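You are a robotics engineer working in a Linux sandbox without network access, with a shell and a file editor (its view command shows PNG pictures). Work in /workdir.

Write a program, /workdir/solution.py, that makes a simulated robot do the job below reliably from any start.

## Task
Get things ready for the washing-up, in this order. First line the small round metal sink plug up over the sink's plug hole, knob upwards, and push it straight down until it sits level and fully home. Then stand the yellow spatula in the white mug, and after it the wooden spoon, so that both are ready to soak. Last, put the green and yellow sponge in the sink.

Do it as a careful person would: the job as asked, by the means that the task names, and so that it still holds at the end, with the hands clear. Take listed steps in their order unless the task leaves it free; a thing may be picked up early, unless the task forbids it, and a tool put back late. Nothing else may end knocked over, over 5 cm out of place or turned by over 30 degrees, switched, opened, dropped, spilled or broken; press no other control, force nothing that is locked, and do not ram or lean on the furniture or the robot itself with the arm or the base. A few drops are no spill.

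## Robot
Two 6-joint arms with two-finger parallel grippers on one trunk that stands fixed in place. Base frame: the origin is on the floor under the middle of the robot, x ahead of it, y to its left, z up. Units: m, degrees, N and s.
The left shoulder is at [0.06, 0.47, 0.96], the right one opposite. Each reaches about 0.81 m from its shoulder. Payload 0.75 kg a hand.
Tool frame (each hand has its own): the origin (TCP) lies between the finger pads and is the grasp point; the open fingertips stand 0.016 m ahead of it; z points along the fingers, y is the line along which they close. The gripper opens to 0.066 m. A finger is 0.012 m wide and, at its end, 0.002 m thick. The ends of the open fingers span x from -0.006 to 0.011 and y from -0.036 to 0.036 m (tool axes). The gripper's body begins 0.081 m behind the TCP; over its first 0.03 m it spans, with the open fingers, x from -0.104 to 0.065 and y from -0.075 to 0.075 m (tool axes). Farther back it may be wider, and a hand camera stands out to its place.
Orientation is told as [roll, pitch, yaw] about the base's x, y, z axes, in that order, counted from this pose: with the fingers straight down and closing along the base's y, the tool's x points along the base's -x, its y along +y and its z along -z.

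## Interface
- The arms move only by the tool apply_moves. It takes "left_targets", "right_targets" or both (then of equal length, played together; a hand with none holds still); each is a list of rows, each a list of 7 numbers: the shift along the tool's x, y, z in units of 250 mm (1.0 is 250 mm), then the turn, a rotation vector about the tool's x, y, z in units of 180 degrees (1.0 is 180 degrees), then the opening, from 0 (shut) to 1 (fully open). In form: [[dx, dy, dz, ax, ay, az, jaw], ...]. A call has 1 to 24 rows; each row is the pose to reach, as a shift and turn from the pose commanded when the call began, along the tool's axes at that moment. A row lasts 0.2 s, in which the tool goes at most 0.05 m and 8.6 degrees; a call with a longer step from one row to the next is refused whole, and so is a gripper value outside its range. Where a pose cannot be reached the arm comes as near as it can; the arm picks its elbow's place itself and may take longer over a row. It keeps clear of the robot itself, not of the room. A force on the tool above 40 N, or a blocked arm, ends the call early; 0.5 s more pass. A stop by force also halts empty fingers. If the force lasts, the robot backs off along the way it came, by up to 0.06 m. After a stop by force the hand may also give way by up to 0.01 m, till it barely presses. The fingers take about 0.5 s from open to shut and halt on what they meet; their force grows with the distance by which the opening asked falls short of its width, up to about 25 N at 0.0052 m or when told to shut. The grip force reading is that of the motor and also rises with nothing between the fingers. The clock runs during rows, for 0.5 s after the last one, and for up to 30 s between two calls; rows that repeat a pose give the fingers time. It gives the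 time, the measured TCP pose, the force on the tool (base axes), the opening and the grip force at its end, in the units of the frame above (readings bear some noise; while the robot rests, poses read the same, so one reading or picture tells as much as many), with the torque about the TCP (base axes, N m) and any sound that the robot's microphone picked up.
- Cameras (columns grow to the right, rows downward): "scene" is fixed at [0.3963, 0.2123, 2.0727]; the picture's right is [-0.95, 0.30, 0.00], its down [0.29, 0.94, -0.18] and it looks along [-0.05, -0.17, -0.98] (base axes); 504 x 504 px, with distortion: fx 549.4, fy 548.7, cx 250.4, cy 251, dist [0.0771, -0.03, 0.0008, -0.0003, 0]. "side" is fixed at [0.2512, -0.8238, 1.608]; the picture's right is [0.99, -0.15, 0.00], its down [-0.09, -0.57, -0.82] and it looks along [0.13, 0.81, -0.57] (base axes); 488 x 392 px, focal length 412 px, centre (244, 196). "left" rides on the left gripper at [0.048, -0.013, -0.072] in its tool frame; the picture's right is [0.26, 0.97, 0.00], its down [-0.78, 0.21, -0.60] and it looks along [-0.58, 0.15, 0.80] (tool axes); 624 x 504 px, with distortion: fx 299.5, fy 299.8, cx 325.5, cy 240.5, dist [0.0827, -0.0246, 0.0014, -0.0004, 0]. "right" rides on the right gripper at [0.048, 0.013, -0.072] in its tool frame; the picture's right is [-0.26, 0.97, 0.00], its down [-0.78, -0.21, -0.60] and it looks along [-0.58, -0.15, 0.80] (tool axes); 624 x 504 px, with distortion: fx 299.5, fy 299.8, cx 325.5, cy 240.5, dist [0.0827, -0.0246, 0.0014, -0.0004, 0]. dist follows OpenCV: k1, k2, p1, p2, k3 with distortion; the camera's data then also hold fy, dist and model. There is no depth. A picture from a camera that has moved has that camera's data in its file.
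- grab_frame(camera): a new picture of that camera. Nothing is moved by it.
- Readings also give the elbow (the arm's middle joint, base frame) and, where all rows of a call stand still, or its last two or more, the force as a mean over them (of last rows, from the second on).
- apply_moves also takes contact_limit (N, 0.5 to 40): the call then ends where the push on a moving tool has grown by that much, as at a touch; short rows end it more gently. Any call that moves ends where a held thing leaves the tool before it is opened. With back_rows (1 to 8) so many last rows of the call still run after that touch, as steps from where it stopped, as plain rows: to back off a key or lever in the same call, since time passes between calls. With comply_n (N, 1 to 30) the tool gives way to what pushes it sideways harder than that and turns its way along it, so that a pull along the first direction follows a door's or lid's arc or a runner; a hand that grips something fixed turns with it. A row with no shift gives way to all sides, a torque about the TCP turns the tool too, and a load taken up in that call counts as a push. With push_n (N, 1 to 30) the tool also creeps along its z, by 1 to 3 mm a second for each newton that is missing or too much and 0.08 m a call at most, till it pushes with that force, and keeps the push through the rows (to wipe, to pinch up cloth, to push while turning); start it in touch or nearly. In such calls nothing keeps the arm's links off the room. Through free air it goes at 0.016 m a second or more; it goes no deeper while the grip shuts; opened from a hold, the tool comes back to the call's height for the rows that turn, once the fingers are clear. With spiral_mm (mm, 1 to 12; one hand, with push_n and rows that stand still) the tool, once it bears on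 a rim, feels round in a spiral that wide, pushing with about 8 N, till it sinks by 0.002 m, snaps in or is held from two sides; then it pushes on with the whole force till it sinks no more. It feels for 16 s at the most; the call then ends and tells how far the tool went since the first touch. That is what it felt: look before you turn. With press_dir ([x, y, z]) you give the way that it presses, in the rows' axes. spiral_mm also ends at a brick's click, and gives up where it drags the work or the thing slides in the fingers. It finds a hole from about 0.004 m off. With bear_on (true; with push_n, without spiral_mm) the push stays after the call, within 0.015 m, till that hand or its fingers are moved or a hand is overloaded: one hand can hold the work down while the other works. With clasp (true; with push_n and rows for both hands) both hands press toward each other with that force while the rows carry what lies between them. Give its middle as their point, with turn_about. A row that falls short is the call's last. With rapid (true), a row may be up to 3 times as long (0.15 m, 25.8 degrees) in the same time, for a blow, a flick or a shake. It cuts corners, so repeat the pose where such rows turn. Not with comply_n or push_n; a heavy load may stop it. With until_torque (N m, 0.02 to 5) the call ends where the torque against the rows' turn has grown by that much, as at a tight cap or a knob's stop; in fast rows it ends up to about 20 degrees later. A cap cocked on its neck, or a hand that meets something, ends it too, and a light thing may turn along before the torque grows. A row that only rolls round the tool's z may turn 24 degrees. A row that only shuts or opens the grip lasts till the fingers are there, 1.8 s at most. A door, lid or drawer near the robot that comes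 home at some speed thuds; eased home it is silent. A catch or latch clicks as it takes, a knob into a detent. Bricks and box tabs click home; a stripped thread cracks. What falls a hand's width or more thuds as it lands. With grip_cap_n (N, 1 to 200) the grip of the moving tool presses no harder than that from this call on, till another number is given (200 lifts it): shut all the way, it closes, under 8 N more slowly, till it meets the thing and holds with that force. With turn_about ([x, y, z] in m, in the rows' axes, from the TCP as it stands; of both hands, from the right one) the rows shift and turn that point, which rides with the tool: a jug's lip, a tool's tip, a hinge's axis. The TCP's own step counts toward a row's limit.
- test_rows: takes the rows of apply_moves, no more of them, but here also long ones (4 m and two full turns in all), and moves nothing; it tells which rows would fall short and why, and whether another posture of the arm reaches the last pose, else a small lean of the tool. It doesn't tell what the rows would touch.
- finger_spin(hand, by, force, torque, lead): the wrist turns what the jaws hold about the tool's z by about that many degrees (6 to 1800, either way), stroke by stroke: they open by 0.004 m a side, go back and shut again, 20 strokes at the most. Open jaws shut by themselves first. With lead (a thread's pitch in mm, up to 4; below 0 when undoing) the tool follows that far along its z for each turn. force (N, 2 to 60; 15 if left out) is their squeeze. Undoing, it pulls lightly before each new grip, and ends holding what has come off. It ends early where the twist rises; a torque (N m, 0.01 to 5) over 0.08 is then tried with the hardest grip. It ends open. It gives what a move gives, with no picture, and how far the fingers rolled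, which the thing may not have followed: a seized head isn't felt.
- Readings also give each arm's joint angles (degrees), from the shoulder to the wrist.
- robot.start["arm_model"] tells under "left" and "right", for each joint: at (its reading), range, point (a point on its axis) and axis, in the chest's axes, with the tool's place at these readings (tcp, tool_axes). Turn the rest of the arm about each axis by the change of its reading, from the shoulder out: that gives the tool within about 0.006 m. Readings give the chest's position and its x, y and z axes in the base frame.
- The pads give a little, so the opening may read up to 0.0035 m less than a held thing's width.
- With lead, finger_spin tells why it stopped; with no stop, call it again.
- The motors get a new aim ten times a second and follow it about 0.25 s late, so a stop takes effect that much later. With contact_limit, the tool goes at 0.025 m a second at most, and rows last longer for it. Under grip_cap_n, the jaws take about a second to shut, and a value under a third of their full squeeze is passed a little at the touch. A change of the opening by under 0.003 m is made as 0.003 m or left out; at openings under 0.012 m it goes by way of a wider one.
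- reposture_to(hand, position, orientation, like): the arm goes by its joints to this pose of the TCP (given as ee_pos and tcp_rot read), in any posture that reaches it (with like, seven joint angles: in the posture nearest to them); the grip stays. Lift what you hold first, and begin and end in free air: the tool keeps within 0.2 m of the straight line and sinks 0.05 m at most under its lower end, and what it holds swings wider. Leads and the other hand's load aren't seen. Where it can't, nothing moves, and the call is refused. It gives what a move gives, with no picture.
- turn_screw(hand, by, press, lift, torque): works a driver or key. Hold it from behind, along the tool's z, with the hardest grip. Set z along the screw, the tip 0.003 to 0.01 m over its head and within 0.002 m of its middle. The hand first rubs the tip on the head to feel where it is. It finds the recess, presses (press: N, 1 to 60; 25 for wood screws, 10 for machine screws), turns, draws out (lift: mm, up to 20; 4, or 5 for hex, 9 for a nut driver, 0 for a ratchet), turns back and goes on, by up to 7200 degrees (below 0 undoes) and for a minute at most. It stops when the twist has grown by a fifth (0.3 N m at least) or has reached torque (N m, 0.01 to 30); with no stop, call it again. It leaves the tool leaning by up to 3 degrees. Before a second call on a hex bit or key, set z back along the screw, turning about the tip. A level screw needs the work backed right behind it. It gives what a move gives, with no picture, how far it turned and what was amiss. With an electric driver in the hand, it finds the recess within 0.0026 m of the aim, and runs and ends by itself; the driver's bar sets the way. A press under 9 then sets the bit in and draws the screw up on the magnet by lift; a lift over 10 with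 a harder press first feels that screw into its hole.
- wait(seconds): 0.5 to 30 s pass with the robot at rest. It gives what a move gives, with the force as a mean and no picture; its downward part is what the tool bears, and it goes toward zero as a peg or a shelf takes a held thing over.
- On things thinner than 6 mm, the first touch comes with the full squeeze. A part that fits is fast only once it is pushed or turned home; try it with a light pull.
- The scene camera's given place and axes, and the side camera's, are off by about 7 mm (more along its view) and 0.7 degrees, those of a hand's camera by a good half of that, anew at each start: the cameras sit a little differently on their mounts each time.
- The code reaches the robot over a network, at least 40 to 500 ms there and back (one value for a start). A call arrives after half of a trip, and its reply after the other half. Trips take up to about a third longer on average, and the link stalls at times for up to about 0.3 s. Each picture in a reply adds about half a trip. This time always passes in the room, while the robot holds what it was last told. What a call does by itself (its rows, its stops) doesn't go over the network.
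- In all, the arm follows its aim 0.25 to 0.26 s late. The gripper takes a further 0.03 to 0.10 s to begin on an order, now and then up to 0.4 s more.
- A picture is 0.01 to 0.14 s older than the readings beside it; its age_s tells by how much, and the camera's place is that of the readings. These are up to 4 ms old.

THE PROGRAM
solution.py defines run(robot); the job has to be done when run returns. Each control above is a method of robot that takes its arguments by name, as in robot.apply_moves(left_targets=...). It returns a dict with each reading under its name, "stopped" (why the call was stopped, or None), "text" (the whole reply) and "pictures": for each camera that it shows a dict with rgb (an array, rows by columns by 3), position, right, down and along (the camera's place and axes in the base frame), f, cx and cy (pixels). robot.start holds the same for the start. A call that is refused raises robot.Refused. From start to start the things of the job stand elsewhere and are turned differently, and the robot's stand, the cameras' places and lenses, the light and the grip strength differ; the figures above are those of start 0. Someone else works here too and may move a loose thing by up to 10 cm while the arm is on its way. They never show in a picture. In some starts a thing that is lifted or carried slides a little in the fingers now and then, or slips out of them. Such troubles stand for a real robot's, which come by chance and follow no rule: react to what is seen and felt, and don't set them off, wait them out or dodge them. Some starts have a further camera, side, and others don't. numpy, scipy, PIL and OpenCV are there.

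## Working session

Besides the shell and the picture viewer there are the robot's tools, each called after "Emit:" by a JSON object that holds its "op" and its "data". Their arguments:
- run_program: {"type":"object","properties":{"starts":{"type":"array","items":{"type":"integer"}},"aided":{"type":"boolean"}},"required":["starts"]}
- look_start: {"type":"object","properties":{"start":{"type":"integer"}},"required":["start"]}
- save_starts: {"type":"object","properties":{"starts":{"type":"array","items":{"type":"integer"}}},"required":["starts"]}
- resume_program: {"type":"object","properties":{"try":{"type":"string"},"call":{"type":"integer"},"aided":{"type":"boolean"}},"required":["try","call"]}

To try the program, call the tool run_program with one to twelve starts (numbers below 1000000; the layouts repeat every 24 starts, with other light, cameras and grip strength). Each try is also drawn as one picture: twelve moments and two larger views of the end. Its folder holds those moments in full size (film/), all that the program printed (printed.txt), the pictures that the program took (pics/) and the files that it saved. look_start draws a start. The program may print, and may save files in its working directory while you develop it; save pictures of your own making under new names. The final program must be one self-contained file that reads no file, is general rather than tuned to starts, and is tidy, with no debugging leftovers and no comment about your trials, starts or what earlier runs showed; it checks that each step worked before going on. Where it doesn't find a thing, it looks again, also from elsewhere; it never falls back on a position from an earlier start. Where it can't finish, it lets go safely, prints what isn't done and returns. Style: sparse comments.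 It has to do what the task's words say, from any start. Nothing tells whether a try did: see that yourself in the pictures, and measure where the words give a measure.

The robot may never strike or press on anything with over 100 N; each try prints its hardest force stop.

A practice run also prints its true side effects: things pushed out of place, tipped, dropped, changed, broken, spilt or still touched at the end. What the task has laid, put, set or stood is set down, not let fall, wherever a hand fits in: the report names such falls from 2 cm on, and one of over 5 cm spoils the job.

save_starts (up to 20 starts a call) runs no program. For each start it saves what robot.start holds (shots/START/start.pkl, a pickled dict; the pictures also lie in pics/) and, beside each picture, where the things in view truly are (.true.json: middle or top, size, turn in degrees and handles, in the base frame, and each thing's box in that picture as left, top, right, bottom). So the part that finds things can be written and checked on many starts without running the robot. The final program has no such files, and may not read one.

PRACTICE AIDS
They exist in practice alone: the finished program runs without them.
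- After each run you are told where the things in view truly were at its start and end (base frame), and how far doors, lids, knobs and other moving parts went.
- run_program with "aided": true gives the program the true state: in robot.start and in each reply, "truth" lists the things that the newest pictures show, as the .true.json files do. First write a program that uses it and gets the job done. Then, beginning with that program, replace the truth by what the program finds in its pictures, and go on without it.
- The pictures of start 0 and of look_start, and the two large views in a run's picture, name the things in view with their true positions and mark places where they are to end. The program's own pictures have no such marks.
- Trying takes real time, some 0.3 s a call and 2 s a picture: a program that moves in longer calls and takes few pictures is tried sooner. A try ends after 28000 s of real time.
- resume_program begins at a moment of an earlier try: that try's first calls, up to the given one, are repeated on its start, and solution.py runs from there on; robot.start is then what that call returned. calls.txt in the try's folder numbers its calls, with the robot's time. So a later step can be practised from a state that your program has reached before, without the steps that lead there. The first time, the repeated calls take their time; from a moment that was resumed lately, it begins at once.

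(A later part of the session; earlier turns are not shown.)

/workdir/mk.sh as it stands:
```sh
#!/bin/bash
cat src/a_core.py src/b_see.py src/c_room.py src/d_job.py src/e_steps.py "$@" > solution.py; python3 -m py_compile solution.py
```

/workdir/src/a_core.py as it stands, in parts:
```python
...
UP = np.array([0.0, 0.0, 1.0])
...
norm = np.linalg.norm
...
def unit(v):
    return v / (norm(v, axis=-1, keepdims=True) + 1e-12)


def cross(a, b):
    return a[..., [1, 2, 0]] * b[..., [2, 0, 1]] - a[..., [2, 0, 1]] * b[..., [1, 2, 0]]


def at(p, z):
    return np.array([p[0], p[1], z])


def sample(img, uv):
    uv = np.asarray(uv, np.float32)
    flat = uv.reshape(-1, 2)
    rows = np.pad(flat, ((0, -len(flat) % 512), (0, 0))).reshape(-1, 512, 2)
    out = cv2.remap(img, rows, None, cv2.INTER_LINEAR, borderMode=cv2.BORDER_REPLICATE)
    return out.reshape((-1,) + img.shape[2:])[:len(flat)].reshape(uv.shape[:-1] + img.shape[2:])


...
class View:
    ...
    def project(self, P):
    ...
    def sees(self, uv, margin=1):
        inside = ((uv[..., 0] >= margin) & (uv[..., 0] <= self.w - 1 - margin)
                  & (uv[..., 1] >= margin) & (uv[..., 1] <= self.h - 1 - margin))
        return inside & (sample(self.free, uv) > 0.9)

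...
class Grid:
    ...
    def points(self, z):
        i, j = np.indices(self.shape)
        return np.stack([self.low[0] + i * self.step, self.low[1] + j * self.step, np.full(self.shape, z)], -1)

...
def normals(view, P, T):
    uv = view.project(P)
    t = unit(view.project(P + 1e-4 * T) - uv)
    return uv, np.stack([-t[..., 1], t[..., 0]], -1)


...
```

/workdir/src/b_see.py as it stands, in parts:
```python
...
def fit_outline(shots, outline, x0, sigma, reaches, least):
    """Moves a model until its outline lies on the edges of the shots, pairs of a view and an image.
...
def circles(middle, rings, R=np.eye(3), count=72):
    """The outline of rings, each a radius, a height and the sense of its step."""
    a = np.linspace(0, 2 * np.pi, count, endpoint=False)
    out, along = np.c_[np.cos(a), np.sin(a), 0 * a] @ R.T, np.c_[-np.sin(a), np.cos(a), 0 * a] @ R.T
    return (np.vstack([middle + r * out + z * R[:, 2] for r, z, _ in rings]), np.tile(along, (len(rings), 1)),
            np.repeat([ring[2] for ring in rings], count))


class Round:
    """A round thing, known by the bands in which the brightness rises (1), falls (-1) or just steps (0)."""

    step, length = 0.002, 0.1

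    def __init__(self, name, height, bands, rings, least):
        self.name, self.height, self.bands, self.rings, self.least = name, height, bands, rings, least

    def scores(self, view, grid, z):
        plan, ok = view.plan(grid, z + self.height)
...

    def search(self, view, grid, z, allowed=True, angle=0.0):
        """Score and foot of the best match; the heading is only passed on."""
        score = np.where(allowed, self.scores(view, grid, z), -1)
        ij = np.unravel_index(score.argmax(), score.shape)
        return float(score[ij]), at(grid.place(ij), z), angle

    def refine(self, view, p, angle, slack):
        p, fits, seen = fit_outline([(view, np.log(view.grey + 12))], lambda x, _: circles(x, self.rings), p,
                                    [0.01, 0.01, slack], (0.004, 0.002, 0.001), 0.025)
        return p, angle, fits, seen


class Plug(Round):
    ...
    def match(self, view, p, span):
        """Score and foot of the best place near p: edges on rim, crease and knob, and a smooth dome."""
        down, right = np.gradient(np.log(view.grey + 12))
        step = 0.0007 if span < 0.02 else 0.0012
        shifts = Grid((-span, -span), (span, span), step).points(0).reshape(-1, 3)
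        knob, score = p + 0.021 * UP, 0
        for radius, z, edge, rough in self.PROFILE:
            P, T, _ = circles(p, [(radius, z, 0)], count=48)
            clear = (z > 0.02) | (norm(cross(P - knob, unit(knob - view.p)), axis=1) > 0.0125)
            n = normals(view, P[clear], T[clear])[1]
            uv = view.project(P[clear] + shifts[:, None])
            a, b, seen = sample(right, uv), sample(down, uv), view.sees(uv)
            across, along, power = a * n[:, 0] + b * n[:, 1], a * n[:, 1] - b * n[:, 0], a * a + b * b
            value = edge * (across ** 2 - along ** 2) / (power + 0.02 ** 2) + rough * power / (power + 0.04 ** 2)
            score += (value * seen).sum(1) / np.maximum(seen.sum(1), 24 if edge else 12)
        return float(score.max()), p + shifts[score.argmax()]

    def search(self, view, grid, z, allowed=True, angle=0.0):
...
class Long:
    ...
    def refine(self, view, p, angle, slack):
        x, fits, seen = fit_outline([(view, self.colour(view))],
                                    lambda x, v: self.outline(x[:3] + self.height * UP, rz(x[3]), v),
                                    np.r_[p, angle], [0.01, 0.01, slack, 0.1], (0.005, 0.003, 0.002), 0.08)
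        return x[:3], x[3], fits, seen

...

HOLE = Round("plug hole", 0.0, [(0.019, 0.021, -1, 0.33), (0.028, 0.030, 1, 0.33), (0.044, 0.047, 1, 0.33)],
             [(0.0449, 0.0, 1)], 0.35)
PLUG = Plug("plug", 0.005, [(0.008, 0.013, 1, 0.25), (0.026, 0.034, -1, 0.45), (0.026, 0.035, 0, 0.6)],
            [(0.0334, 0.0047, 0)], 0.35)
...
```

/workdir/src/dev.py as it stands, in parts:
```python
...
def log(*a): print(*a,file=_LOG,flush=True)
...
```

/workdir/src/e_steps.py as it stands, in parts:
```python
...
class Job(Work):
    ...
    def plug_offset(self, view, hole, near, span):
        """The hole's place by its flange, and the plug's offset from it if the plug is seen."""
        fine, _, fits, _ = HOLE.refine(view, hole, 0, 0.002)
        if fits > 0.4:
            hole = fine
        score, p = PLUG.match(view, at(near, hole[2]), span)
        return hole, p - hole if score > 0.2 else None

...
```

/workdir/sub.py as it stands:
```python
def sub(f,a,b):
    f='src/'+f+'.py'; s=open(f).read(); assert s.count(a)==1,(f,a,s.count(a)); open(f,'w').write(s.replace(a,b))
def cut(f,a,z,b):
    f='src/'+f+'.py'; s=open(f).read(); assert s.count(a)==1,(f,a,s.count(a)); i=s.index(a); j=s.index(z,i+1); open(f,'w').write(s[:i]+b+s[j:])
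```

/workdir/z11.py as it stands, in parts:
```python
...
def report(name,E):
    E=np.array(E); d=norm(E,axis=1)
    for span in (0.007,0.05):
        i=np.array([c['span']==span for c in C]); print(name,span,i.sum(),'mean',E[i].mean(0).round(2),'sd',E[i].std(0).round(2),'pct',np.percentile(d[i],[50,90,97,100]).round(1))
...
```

```bash
cd /workdir && cat src/a_core.py
```

```text
"""Plug the sink, stand the spatula and the spoon in the mug, put the sponge in the sink.

All places are kept in the frame of the scene camera's picture of the worktop. The hand cameras
are tied to it by the grain of the stone, and to the fingers by their outline.
"""
from itertools import product

import cv2
import numpy as np
from scipy.linalg import block_diag
from scipy.optimize import least_squares
from scipy.spatial.transform import Rotation

TOP = 0.910
FLOOR = 0.740
BOTTOM, RIM = TOP + 0.008, TOP + 0.095
UP = np.array([0.0, 0.0, 1.0])
rad = np.radians
norm = np.linalg.norm


class Trouble(Exception):
    pass


# ---------------------------------------------------------------- geometry

def turn(v):
    return cv2.Rodrigues(np.asarray(v, float))[0]


def turn_of(R):
    return Rotation.from_matrix(R).as_rotvec()


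def rz(a):
    c, s = np.cos(a), np.sin(a)
    return np.array([[c, -s, 0], [s, c, 0], [0, 0, 1]])


def ry(a):
    c, s = np.cos(a), np.sin(a)
    return np.array([[c, 0, s], [0, 1, 0], [-s, 0, c]])


def aim(yaw, tilt=0.0):
    """Tool axes with the fingers tilted from straight down toward the heading yaw."""
    return rz(yaw) @ ry(np.pi - tilt)


def heading(a):
    return np.array([np.cos(a), np.sin(a), 0.0])


def bearing(v):
    return np.arctan2(v[1], v[0])


def wrap(a):
    return (a + np.pi) % (2 * np.pi) - np.pi


def unit(v):
    return v / (norm(v, axis=-1, keepdims=True) + 1e-12)


def cross(a, b):
    return a[..., [1, 2, 0]] * b[..., [2, 0, 1]] - a[..., [2, 0, 1]] * b[..., [1, 2, 0]]


def at(p, z):
    return np.array([p[0], p[1], z])


def sample(img, uv):
    uv = np.asarray(uv, np.float32)
    flat = uv.reshape(-1, 2)
    rows = np.pad(flat, ((0, -len(flat) % 512), (0, 0))).reshape(-1, 512, 2)
    out = cv2.remap(img, rows, None, cv2.INTER_LINEAR, borderMode=cv2.BORDER_REPLICATE)
    return out.reshape((-1,) + img.shape[2:])[:len(flat)].reshape(uv.shape[:-1] + img.shape[2:])


def blur(img, sigma):
    return cv2.GaussianBlur(img.astype(np.float32), (0, 0), sigma)


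# ---------------------------------------------------------------- cameras

class View:
    def __init__(self, pic):
        self.rgb = np.ascontiguousarray(pic["rgb"][..., :3])
        self.h, self.w = self.rgb.shape[:2]
        self.p = np.array(pic["position"], float)
        u, _, v = np.linalg.svd(np.array([pic["right"], pic["down"], pic["along"]], float).T)
        self.R = u @ v
        self.K = np.array([[pic["f"], 0, pic["cx"]], [0, pic.get("fy", pic["f"]), pic["cy"]], [0, 0, 1.0]])
        self.dist = np.array(pic.get("dist", np.zeros(5)), float)
        self.free = np.ones((self.h, self.w), np.float32)
        self.grey = blur(self.rgb.mean(2), 0.7)

    def project(self, P):
        Q = (np.asarray(P, float) - self.p) @ self.R
        z = np.maximum(Q[..., 2], 1e-4)
        x, y = Q[..., 0] / z, Q[..., 1] / z
        r2 = x * x + y * y
        shrink = np.sqrt(np.minimum(1, 2.6 / (r2 + 1e-12)))
        x, y, r2 = x * shrink, y * shrink, np.minimum(r2, 2.6)
        k1, k2, p1, p2, k3 = self.dist
        g = 1 + r2 * (k1 + r2 * (k2 + r2 * k3))
        u = self.K[0, 0] * (x * g + 2 * p1 * x * y + p2 * (r2 + 2 * x * x)) + self.K[0, 2]
        v = self.K[1, 1] * (y * g + p1 * (r2 + 2 * y * y) + 2 * p2 * x * y) + self.K[1, 2]
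        return np.stack([u, v], -1)

    def rays(self, uv):
        uv = np.asarray(uv, float).reshape(-1, 1, 2)
        n = cv2.undistortPointsIter(uv, self.K, self.dist, None, None, (3, 20, 1e-6)).reshape(-1, 2)
        return np.c_[n, np.ones(len(n))] @ self.R.T

    def sees(self, uv, margin=1):
        inside = ((uv[..., 0] >= margin) & (uv[..., 0] <= self.w - 1 - margin)
                  & (uv[..., 1] >= margin) & (uv[..., 1] <= self.h - 1 - margin))
        return inside & (sample(self.free, uv) > 0.9)

    def hide(self, P):
        cv2.fillConvexPoly(self.free, cv2.convexHull(np.round(self.project(P)).astype(np.int32)), 0)

    def plan(self, grid, z, img=None):
        """The picture as seen from above on the level z, and where it is valid."""
        uv = self.project(grid.points(z)).astype(np.float32)
        size = uv.shape[1::-1]
        fine = cv2.resize(uv, (size[0] * 3, size[1] * 3))
        out = cv2.remap(self.rgb if img is None else img, fine, None, cv2.INTER_LINEAR,
                        borderMode=cv2.BORDER_REPLICATE)
        return cv2.resize(out, size, interpolation=cv2.INTER_AREA), self.sees(uv)


class Grid:
    def __init__(self, low, high, step):
        self.low, self.step = np.array(low[:2], float), step
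        self.shape = tuple(int(n) for n in np.ceil((np.array(high[:2]) - self.low) / step))

    def points(self, z):
        i, j = np.indices(self.shape)
        return np.stack([self.low[0] + i * self.step, self.low[1] + j * self.step, np.full(self.shape, z)], -1)

    def place(self, ij):
        return self.low + np.asarray(ij) * self.step


def edge_points(img, uv, normal, reach, least, sign=1):
    """The strongest step of img along each normal; sign 0 takes steps of either sense."""
    s = np.arange(-reach - 1.5, reach + 1.6, 0.5)
    across, along = uv[:, None] + normal[:, None] * s[None, :, None], normal[:, None, ::-1] * [1, -1]
    line = sum(sample(img, across + t * along) for t in (-2, 0, 2)) / 3
    d = line[:, 2:] - line[:, :-2]
    sign = np.reshape(sign, (-1, 1))
    d = np.where(sign == 0, np.abs(d), d * sign)
    s = s[1:-1]
    k = (d * (1 - 0.3 * (s / (reach + 1)) ** 2))[:, 2:-2].argmax(1) + 2
    i = np.arange(len(k))
    w = np.maximum(np.stack([d[i, k + j] for j in range(-2, 3)], 1), 0) ** 2
    off = s[k] + (w * np.arange(-2, 3) * 0.5).sum(1) / (w.sum(1) + 1e-9)
    return uv + normal * off[:, None], d[i, k] > least


def normals(view, P, T):
    uv = view.project(P)
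    t = unit(view.project(P + 1e-4 * T) - uv)
    return uv, np.stack([-t[..., 1], t[..., 0]], -1)


def grain(img):
    g = np.log(img.astype(np.float32) + 12)
    return blur(g, 0.7) - blur(g, 3.5)


def speckle(plan):
    """How grainy a plan view is, in the direction in which it is least so."""
    g = np.log(plan.astype(np.float32).mean(2) + 12)
    return np.sqrt(np.maximum(cv2.cornerMinEigenVal(g, 5, ksize=3), 0))


def grain_matches(view, scene, grid, reach):
    """Pairs of worktop points: where the hand camera puts a patch, and where the scene camera does."""
    ref = grain(scene.plan(grid, TOP)[0])
    img, ok = view.plan(grid, TOP)
    h = 7
    ok &= norm(grid.points(TOP) - view.p, axis=-1) < 3.2 * (view.p[2] - TOP)
    ok = cv2.erode(ok.astype(np.uint8), np.ones((2 * h + 1, 2 * h + 1), np.uint8)) > 0
    ok &= cv2.blur((speckle(img) > 0.06).astype(np.float32), (2 * h + 3, 2 * h + 3)) > 0.93
    img = grain(img)
    m = h + reach
    ok[:m], ok[-m - 1:], ok[:, :m], ok[:, -m - 1:] = False, False, False, False
    stride = int(np.clip(np.sqrt(ok.sum() / 260), 4, 12))
    pairs = []
    for i, j in np.argwhere(ok[::stride, ::stride]) * stride:
        c = cv2.matchTemplate(ref[i - m:i + m + 1, j - m:j + m + 1], img[i - h:i + h + 1, j - h:j + h + 1],
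                              cv2.TM_CCOEFF_NORMED)
        _, best, _, (b, a) = cv2.minMaxLoc(c)
        if best < 0.5 or min(a, b) < 1 or max(a, b) >= 2 * reach:
            continue
        da = 0.5 * (c[a - 1, b] - c[a + 1, b]) / min(c[a - 1, b] + c[a + 1, b] - 2 * best, -1e-6)
        db = 0.5 * (c[a, b - 1] - c[a, b + 1]) / min(c[a, b - 1] + c[a, b + 1] - 2 * best, -1e-6)
        pairs.append([grid.place((i, j)), grid.place((i + a + da - reach, j + b + db - reach))])
    return np.array(pairs).reshape(-1, 2, 2), stride


def register(view, scene, tcp, cov):
    """Shift and turn (about tcp) that put the view in the scene's frame, and what is known of it."""
    p0, R0 = view.p, view.R
    middle = p0 + 0.1 * R0[:, 2]
    grid = Grid(middle - 0.27, middle + 0.27, 0.002)
    prior = np.linalg.cholesky(np.linalg.inv(cov)).T
    x = np.zeros(6)
    wide = 26 if np.sqrt(cov.diagonal()[:2].max()) > 0.006 else 10
    for reach, tol in ((wide, 3.5), (5, 2.0), (3, 1.3)):
        pairs, stride = grain_matches(view, scene, grid, reach)
        keep = None
        if len(pairs) >= 14:
            keep = cv2.estimateAffine2D(pairs[:, 0] * 1000, pairs[:, 1] * 1000, ransacReprojThreshold=tol)[1]
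        if keep is None or keep.sum() < max(14, 0.12 * len(pairs)):
            view.p, view.R = p0, R0
            return None
        pairs = pairs[keep.ravel() > 0]
        rays = (np.c_[pairs[:, 0], np.full(len(pairs), TOP)] - view.p) @ view.R @ R0.T
        sigma = 0.0004 * max(1.0, 12 / stride)

        def misfit(x):
            E = turn(x[3:])
            p, d = tcp + x[:3] + E @ (p0 - tcp), rays @ E.T
            e = (p + d * ((TOP - p[2]) / d[:, 2:]))[:, :2] - pairs[:, 1]
            return np.r_[e.ravel() / sigma, prior @ x]

        fit = least_squares(misfit, x, loss="soft_l1", x_scale=0.001)
        x = fit.x
        view.p, view.R = tcp + x[:3] + turn(x[3:]) @ (p0 - tcp), turn(x[3:]) @ R0
    if norm(prior @ x) > 9 or np.median(np.abs(fit.fun[:-6])) * sigma > 0.0006:
        view.p, view.R = p0, R0
        return None
    J = fit.jac[:-6]
    info = J.T @ J + np.diag([1 / 0.05 ** 2] * 3 + [1 / 0.2 ** 2] * 3)
    return x + np.linalg.solve(info, prior.T @ prior @ x), np.linalg.inv(info)


# Outline of an open finger in the tool's axes: back edge, end, front edge.
FINGER = np.array([[[0.0155, 0.0508, -0.020], [0.0083, 0.0350, 0.016]],
                   [[0.0083, 0.0331, 0.016], [-0.0015, 0.0330, 0.016]],
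                   [[-0.0015, 0.0330, 0.016], [-0.0255, 0.0397, -0.050]]])


def fit_mount(view):
    """Corrects a view that is given in the tool's axes by the outline of the open fingers."""
    P, T = [], []
    for side in (1, -1):
        for (a, b), t in zip(FINGER * [1, side, 1], (np.linspace(0.1, 0.9, 14), np.linspace(0.3, 0.8, 5),
                                                     np.linspace(0.1, 0.9, 14))):
            P += list(a + (b - a) * t[:, None])
            T += [unit(b - a) * side] * len(t)
    P, T = np.array(P), np.array(T)
    p0, R0 = view.p, view.R
    n = normals(view, P, T)[1]
    dark = blur(view.grey < 50, 3)
    span = np.arange(-13.5, 13.6, 1.5) / 1000
    shifts = np.stack(np.meshgrid(span, span, span), -1).reshape(-1, 3)
    uv = view.project(P - shifts[:, None])
    x = np.r_[shifts[(sample(dark, uv - 5 * n) - sample(dark, uv + 5 * n)).mean(1).argmax()], 0, 0, 0]

    def outline(x):
        view.p, view.R = p0 + x[:3], turn(x[3:]) @ R0
        return normals(view, P, T)

    for reach in (12, 6, 3):
        uv, n = outline(x)
        e, ok = edge_points(view.grey, uv, n, reach, 5)
        ok &= view.sees(uv, reach) & (sample(view.grey, e - 4 * n) < 65)

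        def misfit(x):
            uv, n = outline(x)
            return np.r_[((e - uv) * n).sum(1)[ok] / 0.3, x[:3] / 0.004, x[3:] / 0.005]

        fit = least_squares(misfit, x, loss="cauchy", f_scale=reach / 2, x_scale=0.001)
        x = fit.x
    outline(x)
    return (np.abs(fit.fun[:-6]) < 2.5).sum() >= 0.65 * len(P)


def finger_mask(view, width):
    """1 where the fingers don't hide the room; the view is given in the tool's axes."""
    free = np.ones((view.h, view.w), np.float32)
    shape = np.array([[0.0083, 0.033, 0.016], [0.0083, 0.035, 0.016], [-0.0015, 0.033, 0.016],
                      [0.0155, 0.051, -0.020], [0.024, 0.068, -0.045], [0.022, 0.036, -0.05],
                      [-0.0255, 0.0397, -0.05], [-0.036, 0.042, -0.08], [-0.03, 0.07, -0.08]])
    shape[:, 1] += (width - 0.066) / 2
    for side in (1, -1):
        S = shape * [1, side, 1]
        for a in S:
            for b in S:
                t = np.linspace(0, 1, 6)[:, None]
                uv = view.project(np.r_[a + (b - a) * t, [S.mean(0)]])
                cv2.fillConvexPoly(free, cv2.convexHull(np.round(uv).astype(np.int32)), 0)
    return cv2.erode(free, np.ones((7, 7), np.uint8))


# ---------------------------------------------------------------- arms

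OPEN = 0.066
UPPER, FORE, HAND, BEND = 0.3059, 0.300, 0.200, rad(11.3)
LOW = rad([-170, -100, 35, -168, 12, -171])
HIGH = rad([170, 67, 165, 168, 121, 171])
GIVE = np.array([0, 0.083, 0.038, 0.05, 0.074, 0])
SMOOTH = np.array([0.001] * 3 + [0.005] * 3) ** 2


def softness(q):
    """How far each joint's aim stands from the joint under its weight, and by friction to either side."""
    a, b, c = np.sin([q[1] + BEND, q[1] + q[2], q[1] + q[2] + q[4]])
    return (rad([0, -0.83 * a - 0.89 * b - 0.27 * c, -0.06 * a - 0.25 * b - 0.07 * c, 0, 0, 0]),
            rad([0.17, 0.67 + 0.5 * abs(a), 0.42, 0.23, 0.12, 0.15]))


class Arm:
    """One arm. Joint angles are those read, mirrored on the left; poses are true ones."""

    def __init__(self, robot, hand, shared):
        self.robot, self.hand, self.shared = robot, hand, shared
        self.side = 1 if hand == "left" else -1
        self.sign = np.array([-1, 1, 1, -1, 1, -1.0]) if hand == "left" else np.ones(6)
        self.shoulder = np.array(robot.start["arm_model"][hand]["point"][1]) + robot.start["chest position"]
        self.lead = np.zeros(6)
        self.jaw = 1.0
        self.thing = self.held = self.taken = None
        self.tone = None
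        self.mount = None
        self.mounted = False
        self.sightings = []
        self.fixes = []

    def read(self, name):
        return self.shared["reading"][f"{self.hand}_{name}"]

    def holds(self):
        if self.read("width") < 0.002 or self.jaw > 0:
            self.thing = None
        return self.thing is not None

    def load(self, q):
        if self.thing is None:
            return np.zeros((0, 4))
        p, R = self.pose(q)
        return self.thing.balls(p + R @ self.held[0], R @ self.held[1])

    @property
    def q(self):
        q = rad(np.delete(self.read("joint angles"), 2)) * self.sign
        p, _, axes, points = self.chain(q)
        J = cross(axes, p - points).T
        return q + J.T @ np.linalg.solve(J @ J.T + 0.01 * np.eye(3), self.read("ee_pos") - p)

    def chain(self, q):
        A = rz(q[0])
        elbow = self.shoulder + A @ ry(q[1] + BEND)[:, 2] * UPPER
        B = A @ ry(q[1] + q[2])
        wrist = elbow + B[:, 2] * FORE
        C = B @ rz(q[3])
        R = C @ ry(q[4]) @ rz(q[5])
        axes = np.array([UP, A[:, 1], A[:, 1], B[:, 2], C[:, 1], R[:, 2]])
        return wrist + R[:, 2] * HAND, R, axes, np.array([self.shoulder, self.shoulder, elbow, wrist, wrist, wrist])

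    def inverse(self, p, R):
        w = p - HAND * R[:, 2] - self.shoulder
        e = np.arccos(np.clip((w @ w - UPPER ** 2 - FORE ** 2) / (2 * UPPER * FORE), -1, 1))
        a = np.arctan2(norm(w[:2]), w[2]) - np.arctan2(FORE * np.sin(e), UPPER + FORE * np.cos(e))
        M = (rz(bearing(w)) @ ry(a + e)).T @ R
        return np.array([bearing(w), a - BEND, e + BEND, np.arctan2(M[1, 2], M[0, 2]),
                         np.arccos(np.clip(M[2, 2], -1, 1)), np.arctan2(M[2, 1], -M[2, 0])])

    # The error of the read pose: offsets of the joints and of the scene's frame, and a smooth rest.
    def causes(self, q):
        p, _, axes, points = self.chain(q)
        A = np.zeros((6, 14))
        A[:3, :6], A[3:, :6] = cross(axes, p - points).T, axes.T
        A[:3, 6:9] = np.eye(3)
        x, y, z = p - [0.4, 0, TOP]
        A[:, 9] = -y, x, 0, 0, 0, 1
        A[:3, 10] = x, y, z
        A[:2, 11], A[:2, 12] = (x, -y), (y, x)
        A[:, 13] = A[:, 1] * norm((p - self.shoulder)[:2])
        return A * np.r_[rad([1.1, 0.7, 0.7, 2.5, 2.2, 2.2]), 0.014, 0.014, 0.003, 0.012, 0.01, 0.003, 0.003, 0.01]

    @staticmethod
    def nearness(qa, qb):
        return np.exp(-0.5 * np.sum(((qa - qb) / [0.7, 0.7, 0.7, 0.7, 0.7, 1.5]) ** 2, axis=-1))

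    def kinship(self, qa, qb):
        return self.causes(qa) @ self.causes(qb).T + self.nearness(qa, qb) * np.diag(SMOOTH)

    def learn(self, q, error, cov):
        self.fixes = self.fixes[-24:] + [(q, error, cov + np.diag([0.0005 ** 2] * 3 + [0.002 ** 2] * 3))]
        self.postures = np.array([fix[0] for fix in self.fixes])
        A = np.vstack([self.causes(q) for q in self.postures])
        near = self.nearness(self.postures[:, None], self.postures)
        self.gain = np.linalg.inv(A @ A.T + np.kron(near, np.diag(SMOOTH)) + block_diag(*[f[2] for f in self.fixes]))
        weights = self.gain @ np.concatenate([fix[1] for fix in self.fixes])
        self.offsets, self.rests = A.T @ weights, weights.reshape(-1, 6) * SMOOTH

    def error(self, q):
        if not self.fixes:
            return np.zeros(6)
        return self.causes(q) @ self.offsets + self.nearness(self.postures, q) @ self.rests

    def doubt(self, q):
        cov = self.kinship(q, q) + np.diag([0.001 ** 2] * 3 + [0.004 ** 2] * 3)
        if self.fixes:
            k = np.hstack([self.kinship(q, other) for other in self.postures])
            cov -= k @ self.gain @ k.T
        return cov

    def pose(self, q=None):
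        q = self.q if q is None else q
        p, R = self.chain(q)[:2]
        e = self.error(q)
        return p + e[:3], turn(e[3:]) @ R

    def solve(self, p, R):
        q = self.inverse(p, R)
        for _ in range(2):
            e = self.error(q)
            q = self.inverse(p - e[:3], turn(-e[3:]) @ R)
        return q

    @staticmethod
    def spare(q):
        return min((q - LOW).min(), (HIGH - q).min())

    def call(self, name, **args):
        reply = getattr(self.robot, name)(**args)
        if "left_ee_pos" in reply:
            self.shared["reading"] = reply
        return reply

    def send(self, aimed, aims):
        p0, R0 = self.chain(aimed)[:2]
        rows = [[*map(float, R0.T @ (p - p0) / 0.25), *map(float, turn_of(R0.T @ R) / np.pi), self.jaw]
                for p, R in (self.chain(q)[:2] for q in aims)]
        return self.call("apply_moves", **{self.hand + "_targets": rows})["stopped"]

    def follow(self, path, pace=1.0, share=1.0):
        """Runs through joint angles, leading each joint by its friction; gives the reason of a stop."""
        path = np.array([self.q] + list(path))
        leads, mark, way = [self.lead], path[0].copy(), np.zeros(6)
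        for q in path[1:]:
            moved = np.abs(q - mark) > rad(0.05)
            way = np.where(moved, np.sign(q - mark), way)
            stick = softness(q)[1]
            leads.append(np.where(way == 0, leads[-1], way * np.clip(way * self.lead, share * stick, stick)))
            mark = np.where(moved, q, mark)
        aims = path + np.array(leads) + [softness(q)[0] for q in path]
        aimed = aims[0]
        poses = [self.chain(q)[:2] for q in aims]
        cost = np.cumsum([0] + [max(norm(b[0] - a[0]) / 0.04, norm(turn_of(a[1].T @ b[1])) / rad(7),
                                    np.abs(qb - qa).max() / rad(10), 1e-6)
                                for a, b, qa, qb in zip(poses, poses[1:], aims, aims[1:])]) / pace
        ease = np.array([0.0, 0.1, 0.4, 1.0])
        marks = np.r_[np.linspace(0, max(cost[-1] - 1, 0), int(np.ceil(max(cost[-1] - 1, 0))) + 1)[1:],
                      cost[-1] - min(cost[-1], 1) * ease[2::-1]]
        aims = np.stack([np.interp(marks, cost, column) for column in aims.T], 1)
        for part in np.array_split(aims, int(np.ceil(len(aims) / 24))):
            stop = self.send(aimed, part)
            if stop:
                self.lead = np.zeros(6)
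                return stop
            aimed = part[-1]
        q = self.q
        sag, stick = softness(q)
        slid = (q - path[0]) * way > rad(0.08)
        self.lead = np.where(slid, way * stick, np.clip(aimed - q - sag, -stick, stick))
        return None

    def line(self, p, R, start=None):
        p0, R0 = start or self.pose()
        w = turn_of(R @ R0.T)
        n = int(max(1, norm(p - p0) / 0.015, norm(w) / rad(5)))
        return [self.solve(p0 + (p - p0) * t, turn(w * t) @ R0) for t in np.arange(1, n + 1) / n]

    def arc(self, q, start=None):
        q0 = self.q if start is None else start
        n = int(max(1, np.abs(q - q0).max() / rad(4)))
        return [q0 + (q - q0) * t for t in np.arange(1, n + 1) / n]

    def settle(self, p, R, tol):
        for _ in range(5):
            p1, R1 = self.pose()
            twisted = norm(turn_of(R1 @ R.T)) > rad(1.5)
            if norm(p1 - p) < tol and not twisted:
                break
            stop = self.follow([self.solve(p, R if twisted else R1)], share=0.6)
            if stop:
                return stop
        return None

    def go(self, p, R, pace=1.0, tol=None):
        for _ in range(3):
            stop = self.follow(self.line(p, R), pace) or (tol and self.settle(p, R, tol))
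            if not (stop and "left the tool" in stop and self.holds()):
                break
        return stop

    def shift(self, step, pace=1.0, tol=None):
        p, R = self.pose()
        return self.go(p + step, R, pace, tol)

    def lower(self, p, R, beyond):
        """Comes down to a pose, or onto what lies in the way just above it."""
        for _ in range(3):
            stop = self.go(p - beyond * UP, R, 0.4)
            if stop or self.pose()[0][2] < p[2] + 0.002:
                break
        return stop

    def press(self):
        """Pushes straight down with some 20 N, each joint by its lever, and eases off."""
        q = self.q
        p, _, axes, points = self.chain(q)
        sag, stick = softness(q)
        aimed = q + sag + self.lead
        down = stick * [0, 1, 0, 0, 0, 0]
        firm = q + sag + down - GIVE * cross(axes, p - points)[:, 2]
        self.lead = np.zeros(6)
        if not self.send(aimed, [aimed + (firm - aimed) * min(1, t) for t in np.linspace(0.1, 1.5, 11)]):
            self.lead = -0.9 * down
            easy = self.q + sag + self.lead
            self.send(firm, [firm + (easy - firm) * t for t in (0.15, 0.4, 0.65, 0.85, 1)])

    def grip(self, width):
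        self.jaw = float(np.clip(width / OPEN, 0, 1))
        for _ in range(4):
            before = self.read("width")
            self.call("apply_moves", **{self.hand + "_targets": [[0] * 6 + [self.jaw]] * 2})
            if min(abs(self.read("width") - before), abs(self.read("width") - width)) < 0.002:
                break
        self.holds()
        return self.read("width")

    def mount_by(self, view):
        """The camera's place on the hand is settled once two pictures of the fingers agree on it."""
        p, R = self.chain(self.q)[:2]
        view.p, view.R = R.T @ (view.p - p), R.T @ view.R
        self.mount = self.mount or (view.p, view.R)
        if self.read("width") > 0.0645 and fit_mount(view):
            self.mount, tcp = (view.p, view.R), -view.p @ view.R
            self.mounted = any(norm(tcp - other) < 0.0008 for other in self.sightings)
            self.sightings.append(tcp)

    def look(self, fix=True):
        """A picture of the hand's camera, placed in the scene's frame."""
        self.call("wait", seconds=0.5)
        view = View(self.robot.grab_frame(camera=self.hand)["pictures"][self.hand])
        q = self.q
        if not self.mounted:
            self.mount_by(view)
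        view.p, view.R = self.mount
        view.free = finger_mask(view, self.read("width"))
        p, R = self.pose(q)
        view.p, view.R = p + R @ self.mount[0], R @ self.mount[1]
        if fix and self.mounted:
            found = register(view, self.shared["scene"], p, self.doubt(q))
            if found:
                x, cov = found
                p0, R0 = self.chain(q)[:2]
                self.learn(q, np.r_[p + x[:3] - p0, turn_of(turn(x[3:]) @ R @ R0.T)], cov)
        view.tool_R = view.R @ self.mount[1].T
        view.tool_p = view.p - view.tool_R @ self.mount[0]
        return view
```

```bash
cd /workdir && cp -r src src_bak6 && cat > e1.py <<'EOF'
from sub import *
sub('b_see','''class Round:
    """A round thing''','''def best_shift(view, rings, shifts):
    """Score and shift with which rings lie best on the picture.

    A ring is its points, its tangents, whether the brightness has to rise across it, and the weights
    of an edge along it and of roughness on it.
    """
    down, right = np.gradient(np.log(view.grey + 12))
    score = 0
    for P, T, rising, edge, rough in rings:
        n, uv = normals(view, P, T)[1], view.project(P + shifts[:, None])
        a, b, seen = sample(right, uv), sample(down, uv), view.sees(uv)
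        across, along, power = a * n[:, 0] + b * n[:, 1], a * n[:, 1] - b * n[:, 0], a * a + b * b
        step = across * (np.abs(across) if rising else across) - along ** 2
        value = edge * step / (power + 0.02 ** 2) + rough * power / (power + 0.04 ** 2)
        score += (value * seen).sum(1) / np.maximum(seen.sum(1), 24 if edge else 12)
    return float(score.max()), shifts[score.argmax()]


class Round:
    """A round thing''')
sub('b_see','''    def refine(self, view, p, angle, slack):
        p, fits, seen = fit_outline([(view, np.log(view.grey + 12))], lambda x, _: circles(x, self.rings), p,
                                    [0.01, 0.01, slack], (0.004, 0.002, 0.001), 0.025)
        return p, angle, fits, seen

''','''    def refine(self, view, p, angle, slack, reaches=(0.004, 0.002, 0.001)):
        p, fits, seen = fit_outline([(view, np.log(view.grey + 12))], lambda x, _: circles(x, self.rings), p,
                                    [0.01, 0.01, slack], reaches, 0.025)
        return p, angle, fits, seen


class Hole(Round):
    def match(self, view, p):
        """The place near p by the flange's outer edge, with plain steel round it; p if that isn't plain to see."""
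        ray = (p - view.p) / (p - view.p)[2]
        flat = Grid((-0.009, -0.009), (0.009, 0.009), 0.0007).points(0)
        shifts = (flat.reshape(-1, 3) + np.linspace(-0.009, 0.009, 13)[:, None, None] * ray).reshape(-1, 3)
        rings = [(*circles(p, [(radius, 0, 0)], count=48)[:2], True, edge, rough)
                 for radius, edge, rough in ((0.0449, 0.6, 0), (0.0475, 0, -0.4))]
        fine, _, fits, _ = self.refine(view, p + best_shift(view, rings, shifts)[1], 0, 0.004, (0.001, 0.0007))
        return fine if fits > 0.5 else p

''')
cut('b_see','''        down, right = np.gradient(np.log(view.grey + 12))
        step = 0.0007''','''    def search(self, view, grid, z, allowed=True, angle=0.0):
        score, found''','''        shifts = Grid((-span, -span), (span, span), 0.0007 if span < 0.02 else 0.0012).points(0).reshape(-1, 3)
        knob, rings = p + 0.021 * UP, []
        for radius, z, edge, rough in self.PROFILE:
            P, T, _ = circles(p, [(radius, z, 0)], count=48)
            clear = (z > 0.02) | (norm(cross(P - knob, unit(knob - view.p)), axis=1) > 0.0125)
            rings.append((P[clear], T[clear], False, edge, rough))
        score, shift = best_shift(view, rings, shifts)
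        return score, p + shift

''')
sub('b_see','''HOLE = Round("plug hole", 0.0, [(0.019, 0.021, -1, 0.33), (0.028, 0.030, 1, 0.33), (0.044, 0.047, 1, 0.33)],
             [(0.0449, 0.0, 1)], 0.35)''','''HOLE = Hole("plug hole", 0.0, [(0.019, 0.021, -1, 0.33), (0.028, 0.030, 1, 0.33), (0.044, 0.047, 1, 0.33)],
            [(0.0449, 0.0, 1)], 0.35)''')
sub('e_steps','''        fine, _, fits, _ = HOLE.refine(view, hole, 0, 0.002)
        if fits > 0.4:
            hole = fine
''','''        hole = HOLE.match(view, hole)
''')
EOF
python3 e1.py && ./mk.sh src/dev.py && sed -n '/^class Hole/,/^class Long/p' src/b_see.py; cat vw2.py | head -30
```

```text
class Hole(Round):
    def match(self, view, p):
        """The place near p by the flange's outer edge, with plain steel round it; p if that isn't plain to see."""
        ray = (p - view.p) / (p - view.p)[2]
        flat = Grid((-0.009, -0.009), (0.009, 0.009), 0.0007).points(0)
        shifts = (flat.reshape(-1, 3) + np.linspace(-0.009, 0.009, 13)[:, None, None] * ray).reshape(-1, 3)
        rings = [(*circles(p, [(radius, 0, 0)], count=48)[:2], True, edge, rough)
                 for radius, edge, rough in ((0.0449, 0.6, 0), (0.0475, 0, -0.4))]
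        fine, _, fits, _ = self.refine(view, p + best_shift(view, rings, shifts)[1], 0, 0.004, (0.001, 0.0007))
        return fine if fits > 0.5 else p


class Plug(Round):
    # Rings: radius, height, and the weights of an edge along the ring and of roughness on it.
    PROFILE = [(0.0334, 0.0047, 0.43, 0), (0.0268, 0.008, 0.23, 0), (0.022, 0.009, 0, -0.17),
               (0.018, 0.0098, 0, -0.17), (0.014, 0.0105, 0, -0.17), (0.0098, 0.021, 0.33, 0), (0.005, 0.026, 0, 0.15)]

    def balls(self, foot, R):
        return np.array([[*(foot + R @ (0.026 * heading(a) + 0.008 * UP)), 0.008] for a in rad(np.arange(0, 360, 45))])

    def match(self, view, p, span):
        """Score and foot of the best place near p: edges on rim, crease and knob, and a smooth dome."""
        shifts = Grid((-span, -span), (span, span), 0.0007 if span < 0.02 else 0.0012).points(0).reshape(-1, 3)
        knob, rings = p + 0.021 * UP, []
        for radius, z, edge, rough in self.PROFILE:
            P, T, _ = circles(p, [(radius, z, 0)], count=48)
            clear = (z > 0.02) | (norm(cross(P - knob, unit(knob - view.p)), axis=1) > 0.0125)
            rings.append((P[clear], T[clear], False, edge, rough))
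        score, shift = best_shift(view, rings, shifts)
        return score, p + shift

    def search(self, view, grid, z, allowed=True, angle=0.0):
        score, found = np.where(allowed, self.scores(view, grid, z), -1).astype(np.float32), []
        for _ in range(4):
            i, j = np.unravel_index(score.argmax(), score.shape)
            fine, p = self.match(view, at(grid.place((i, j)), z), 0.008)
            found.append(((float(score[i, j]) + fine) / 2, p, angle))
            cv2.circle(score, (int(j), int(i)), int(0.015 / grid.step), -1, -1)
        return max(found, key=lambda f: f[0])


class Long:
from vw import *
import vw
exec(open('src/b_see.py').read())
def overlay(v,P,size=400,pad=1.25,col=(255,0,255)):
    uv=v.project(P); c=(uv.max(0)+uv.min(0))/2; h=(uv.max(0)-uv.min(0)).max()/2*pad; k=size/2/h
    im=cv2.warpAffine(v.rgb,np.array([[k,0,size/2-c[0]*k],[0,k,size/2-c[1]*k]]),(size,size),flags=cv2.INTER_CUBIC)
    for u in (uv-c)*k+size/2: cv2.circle(im,(int(round(u[0])),int(round(u[1]))),1,col,-1)
    return im
def pts(K,p,a,v): return circles(p,K.rings)[0] if isinstance(K,Round) else K.outline(p+K.height*UP,rz(a),v)[0]
```

```bash
cd /workdir && cat > z12.py <<'EOF'
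from z11 import *
import time
E=[];t=time.process_time()
for c in C:
    v=c['v']; h=HOLE.match(v,c['prior'])
    E.append((PLUG.match(v,at(c['near'],h[2]),0.007)[1]-h)[:2]*1000-c['true'])
print((time.process_time()-t)/len(C))
report('old',[c['old']-c['true'] for c in C]); report('new',E)
for c,e in zip(C,E):
    if norm(e)>3: print(c['run'],c['k'],c['span'],e.round(1),'true',c['true'].round(),'pz',c['pz'])
EOF
python3 z12.py
```

```text
0.10785510931382979
old 0.007 114 mean [-0.38  0.38] sd [1.53 1.1 ] pct [1.4 2.8 4.6 5.4]
old 0.05 74 mean [-0.79 -0.23] sd [1.16 1.07] pct [1.5 2.6 3.  5.1]
new 0.007 114 mean [-0.11  0.21] sd [1.31 0.77] pct [1.2 2.3 3.4 4.3]
new 0.05 74 mean [-0.53 -0.4 ] sd [1.14 0.84] pct [1.3 2.2 2.7 3.5]
036_start57 11 0.05 [-2.8 -2.1] true [1. 1.] pz 0.753
037_start60 13 0.007 [-3. -2.] true [2. 3.] pz 0.753
039_start77 10 0.007 [-3.4  0.9] true [0. 0.] pz 0.753
040_start91 11 0.007 [-3.6  0.9] true [ 0. -1.] pz 0.754
040_start97 13 0.007 [-4.1 -1.3] true [8. 1.] pz 0.753
042_start82 21 0.007 [3.2 0.9] true [ 1. -1.] pz 0.757
```

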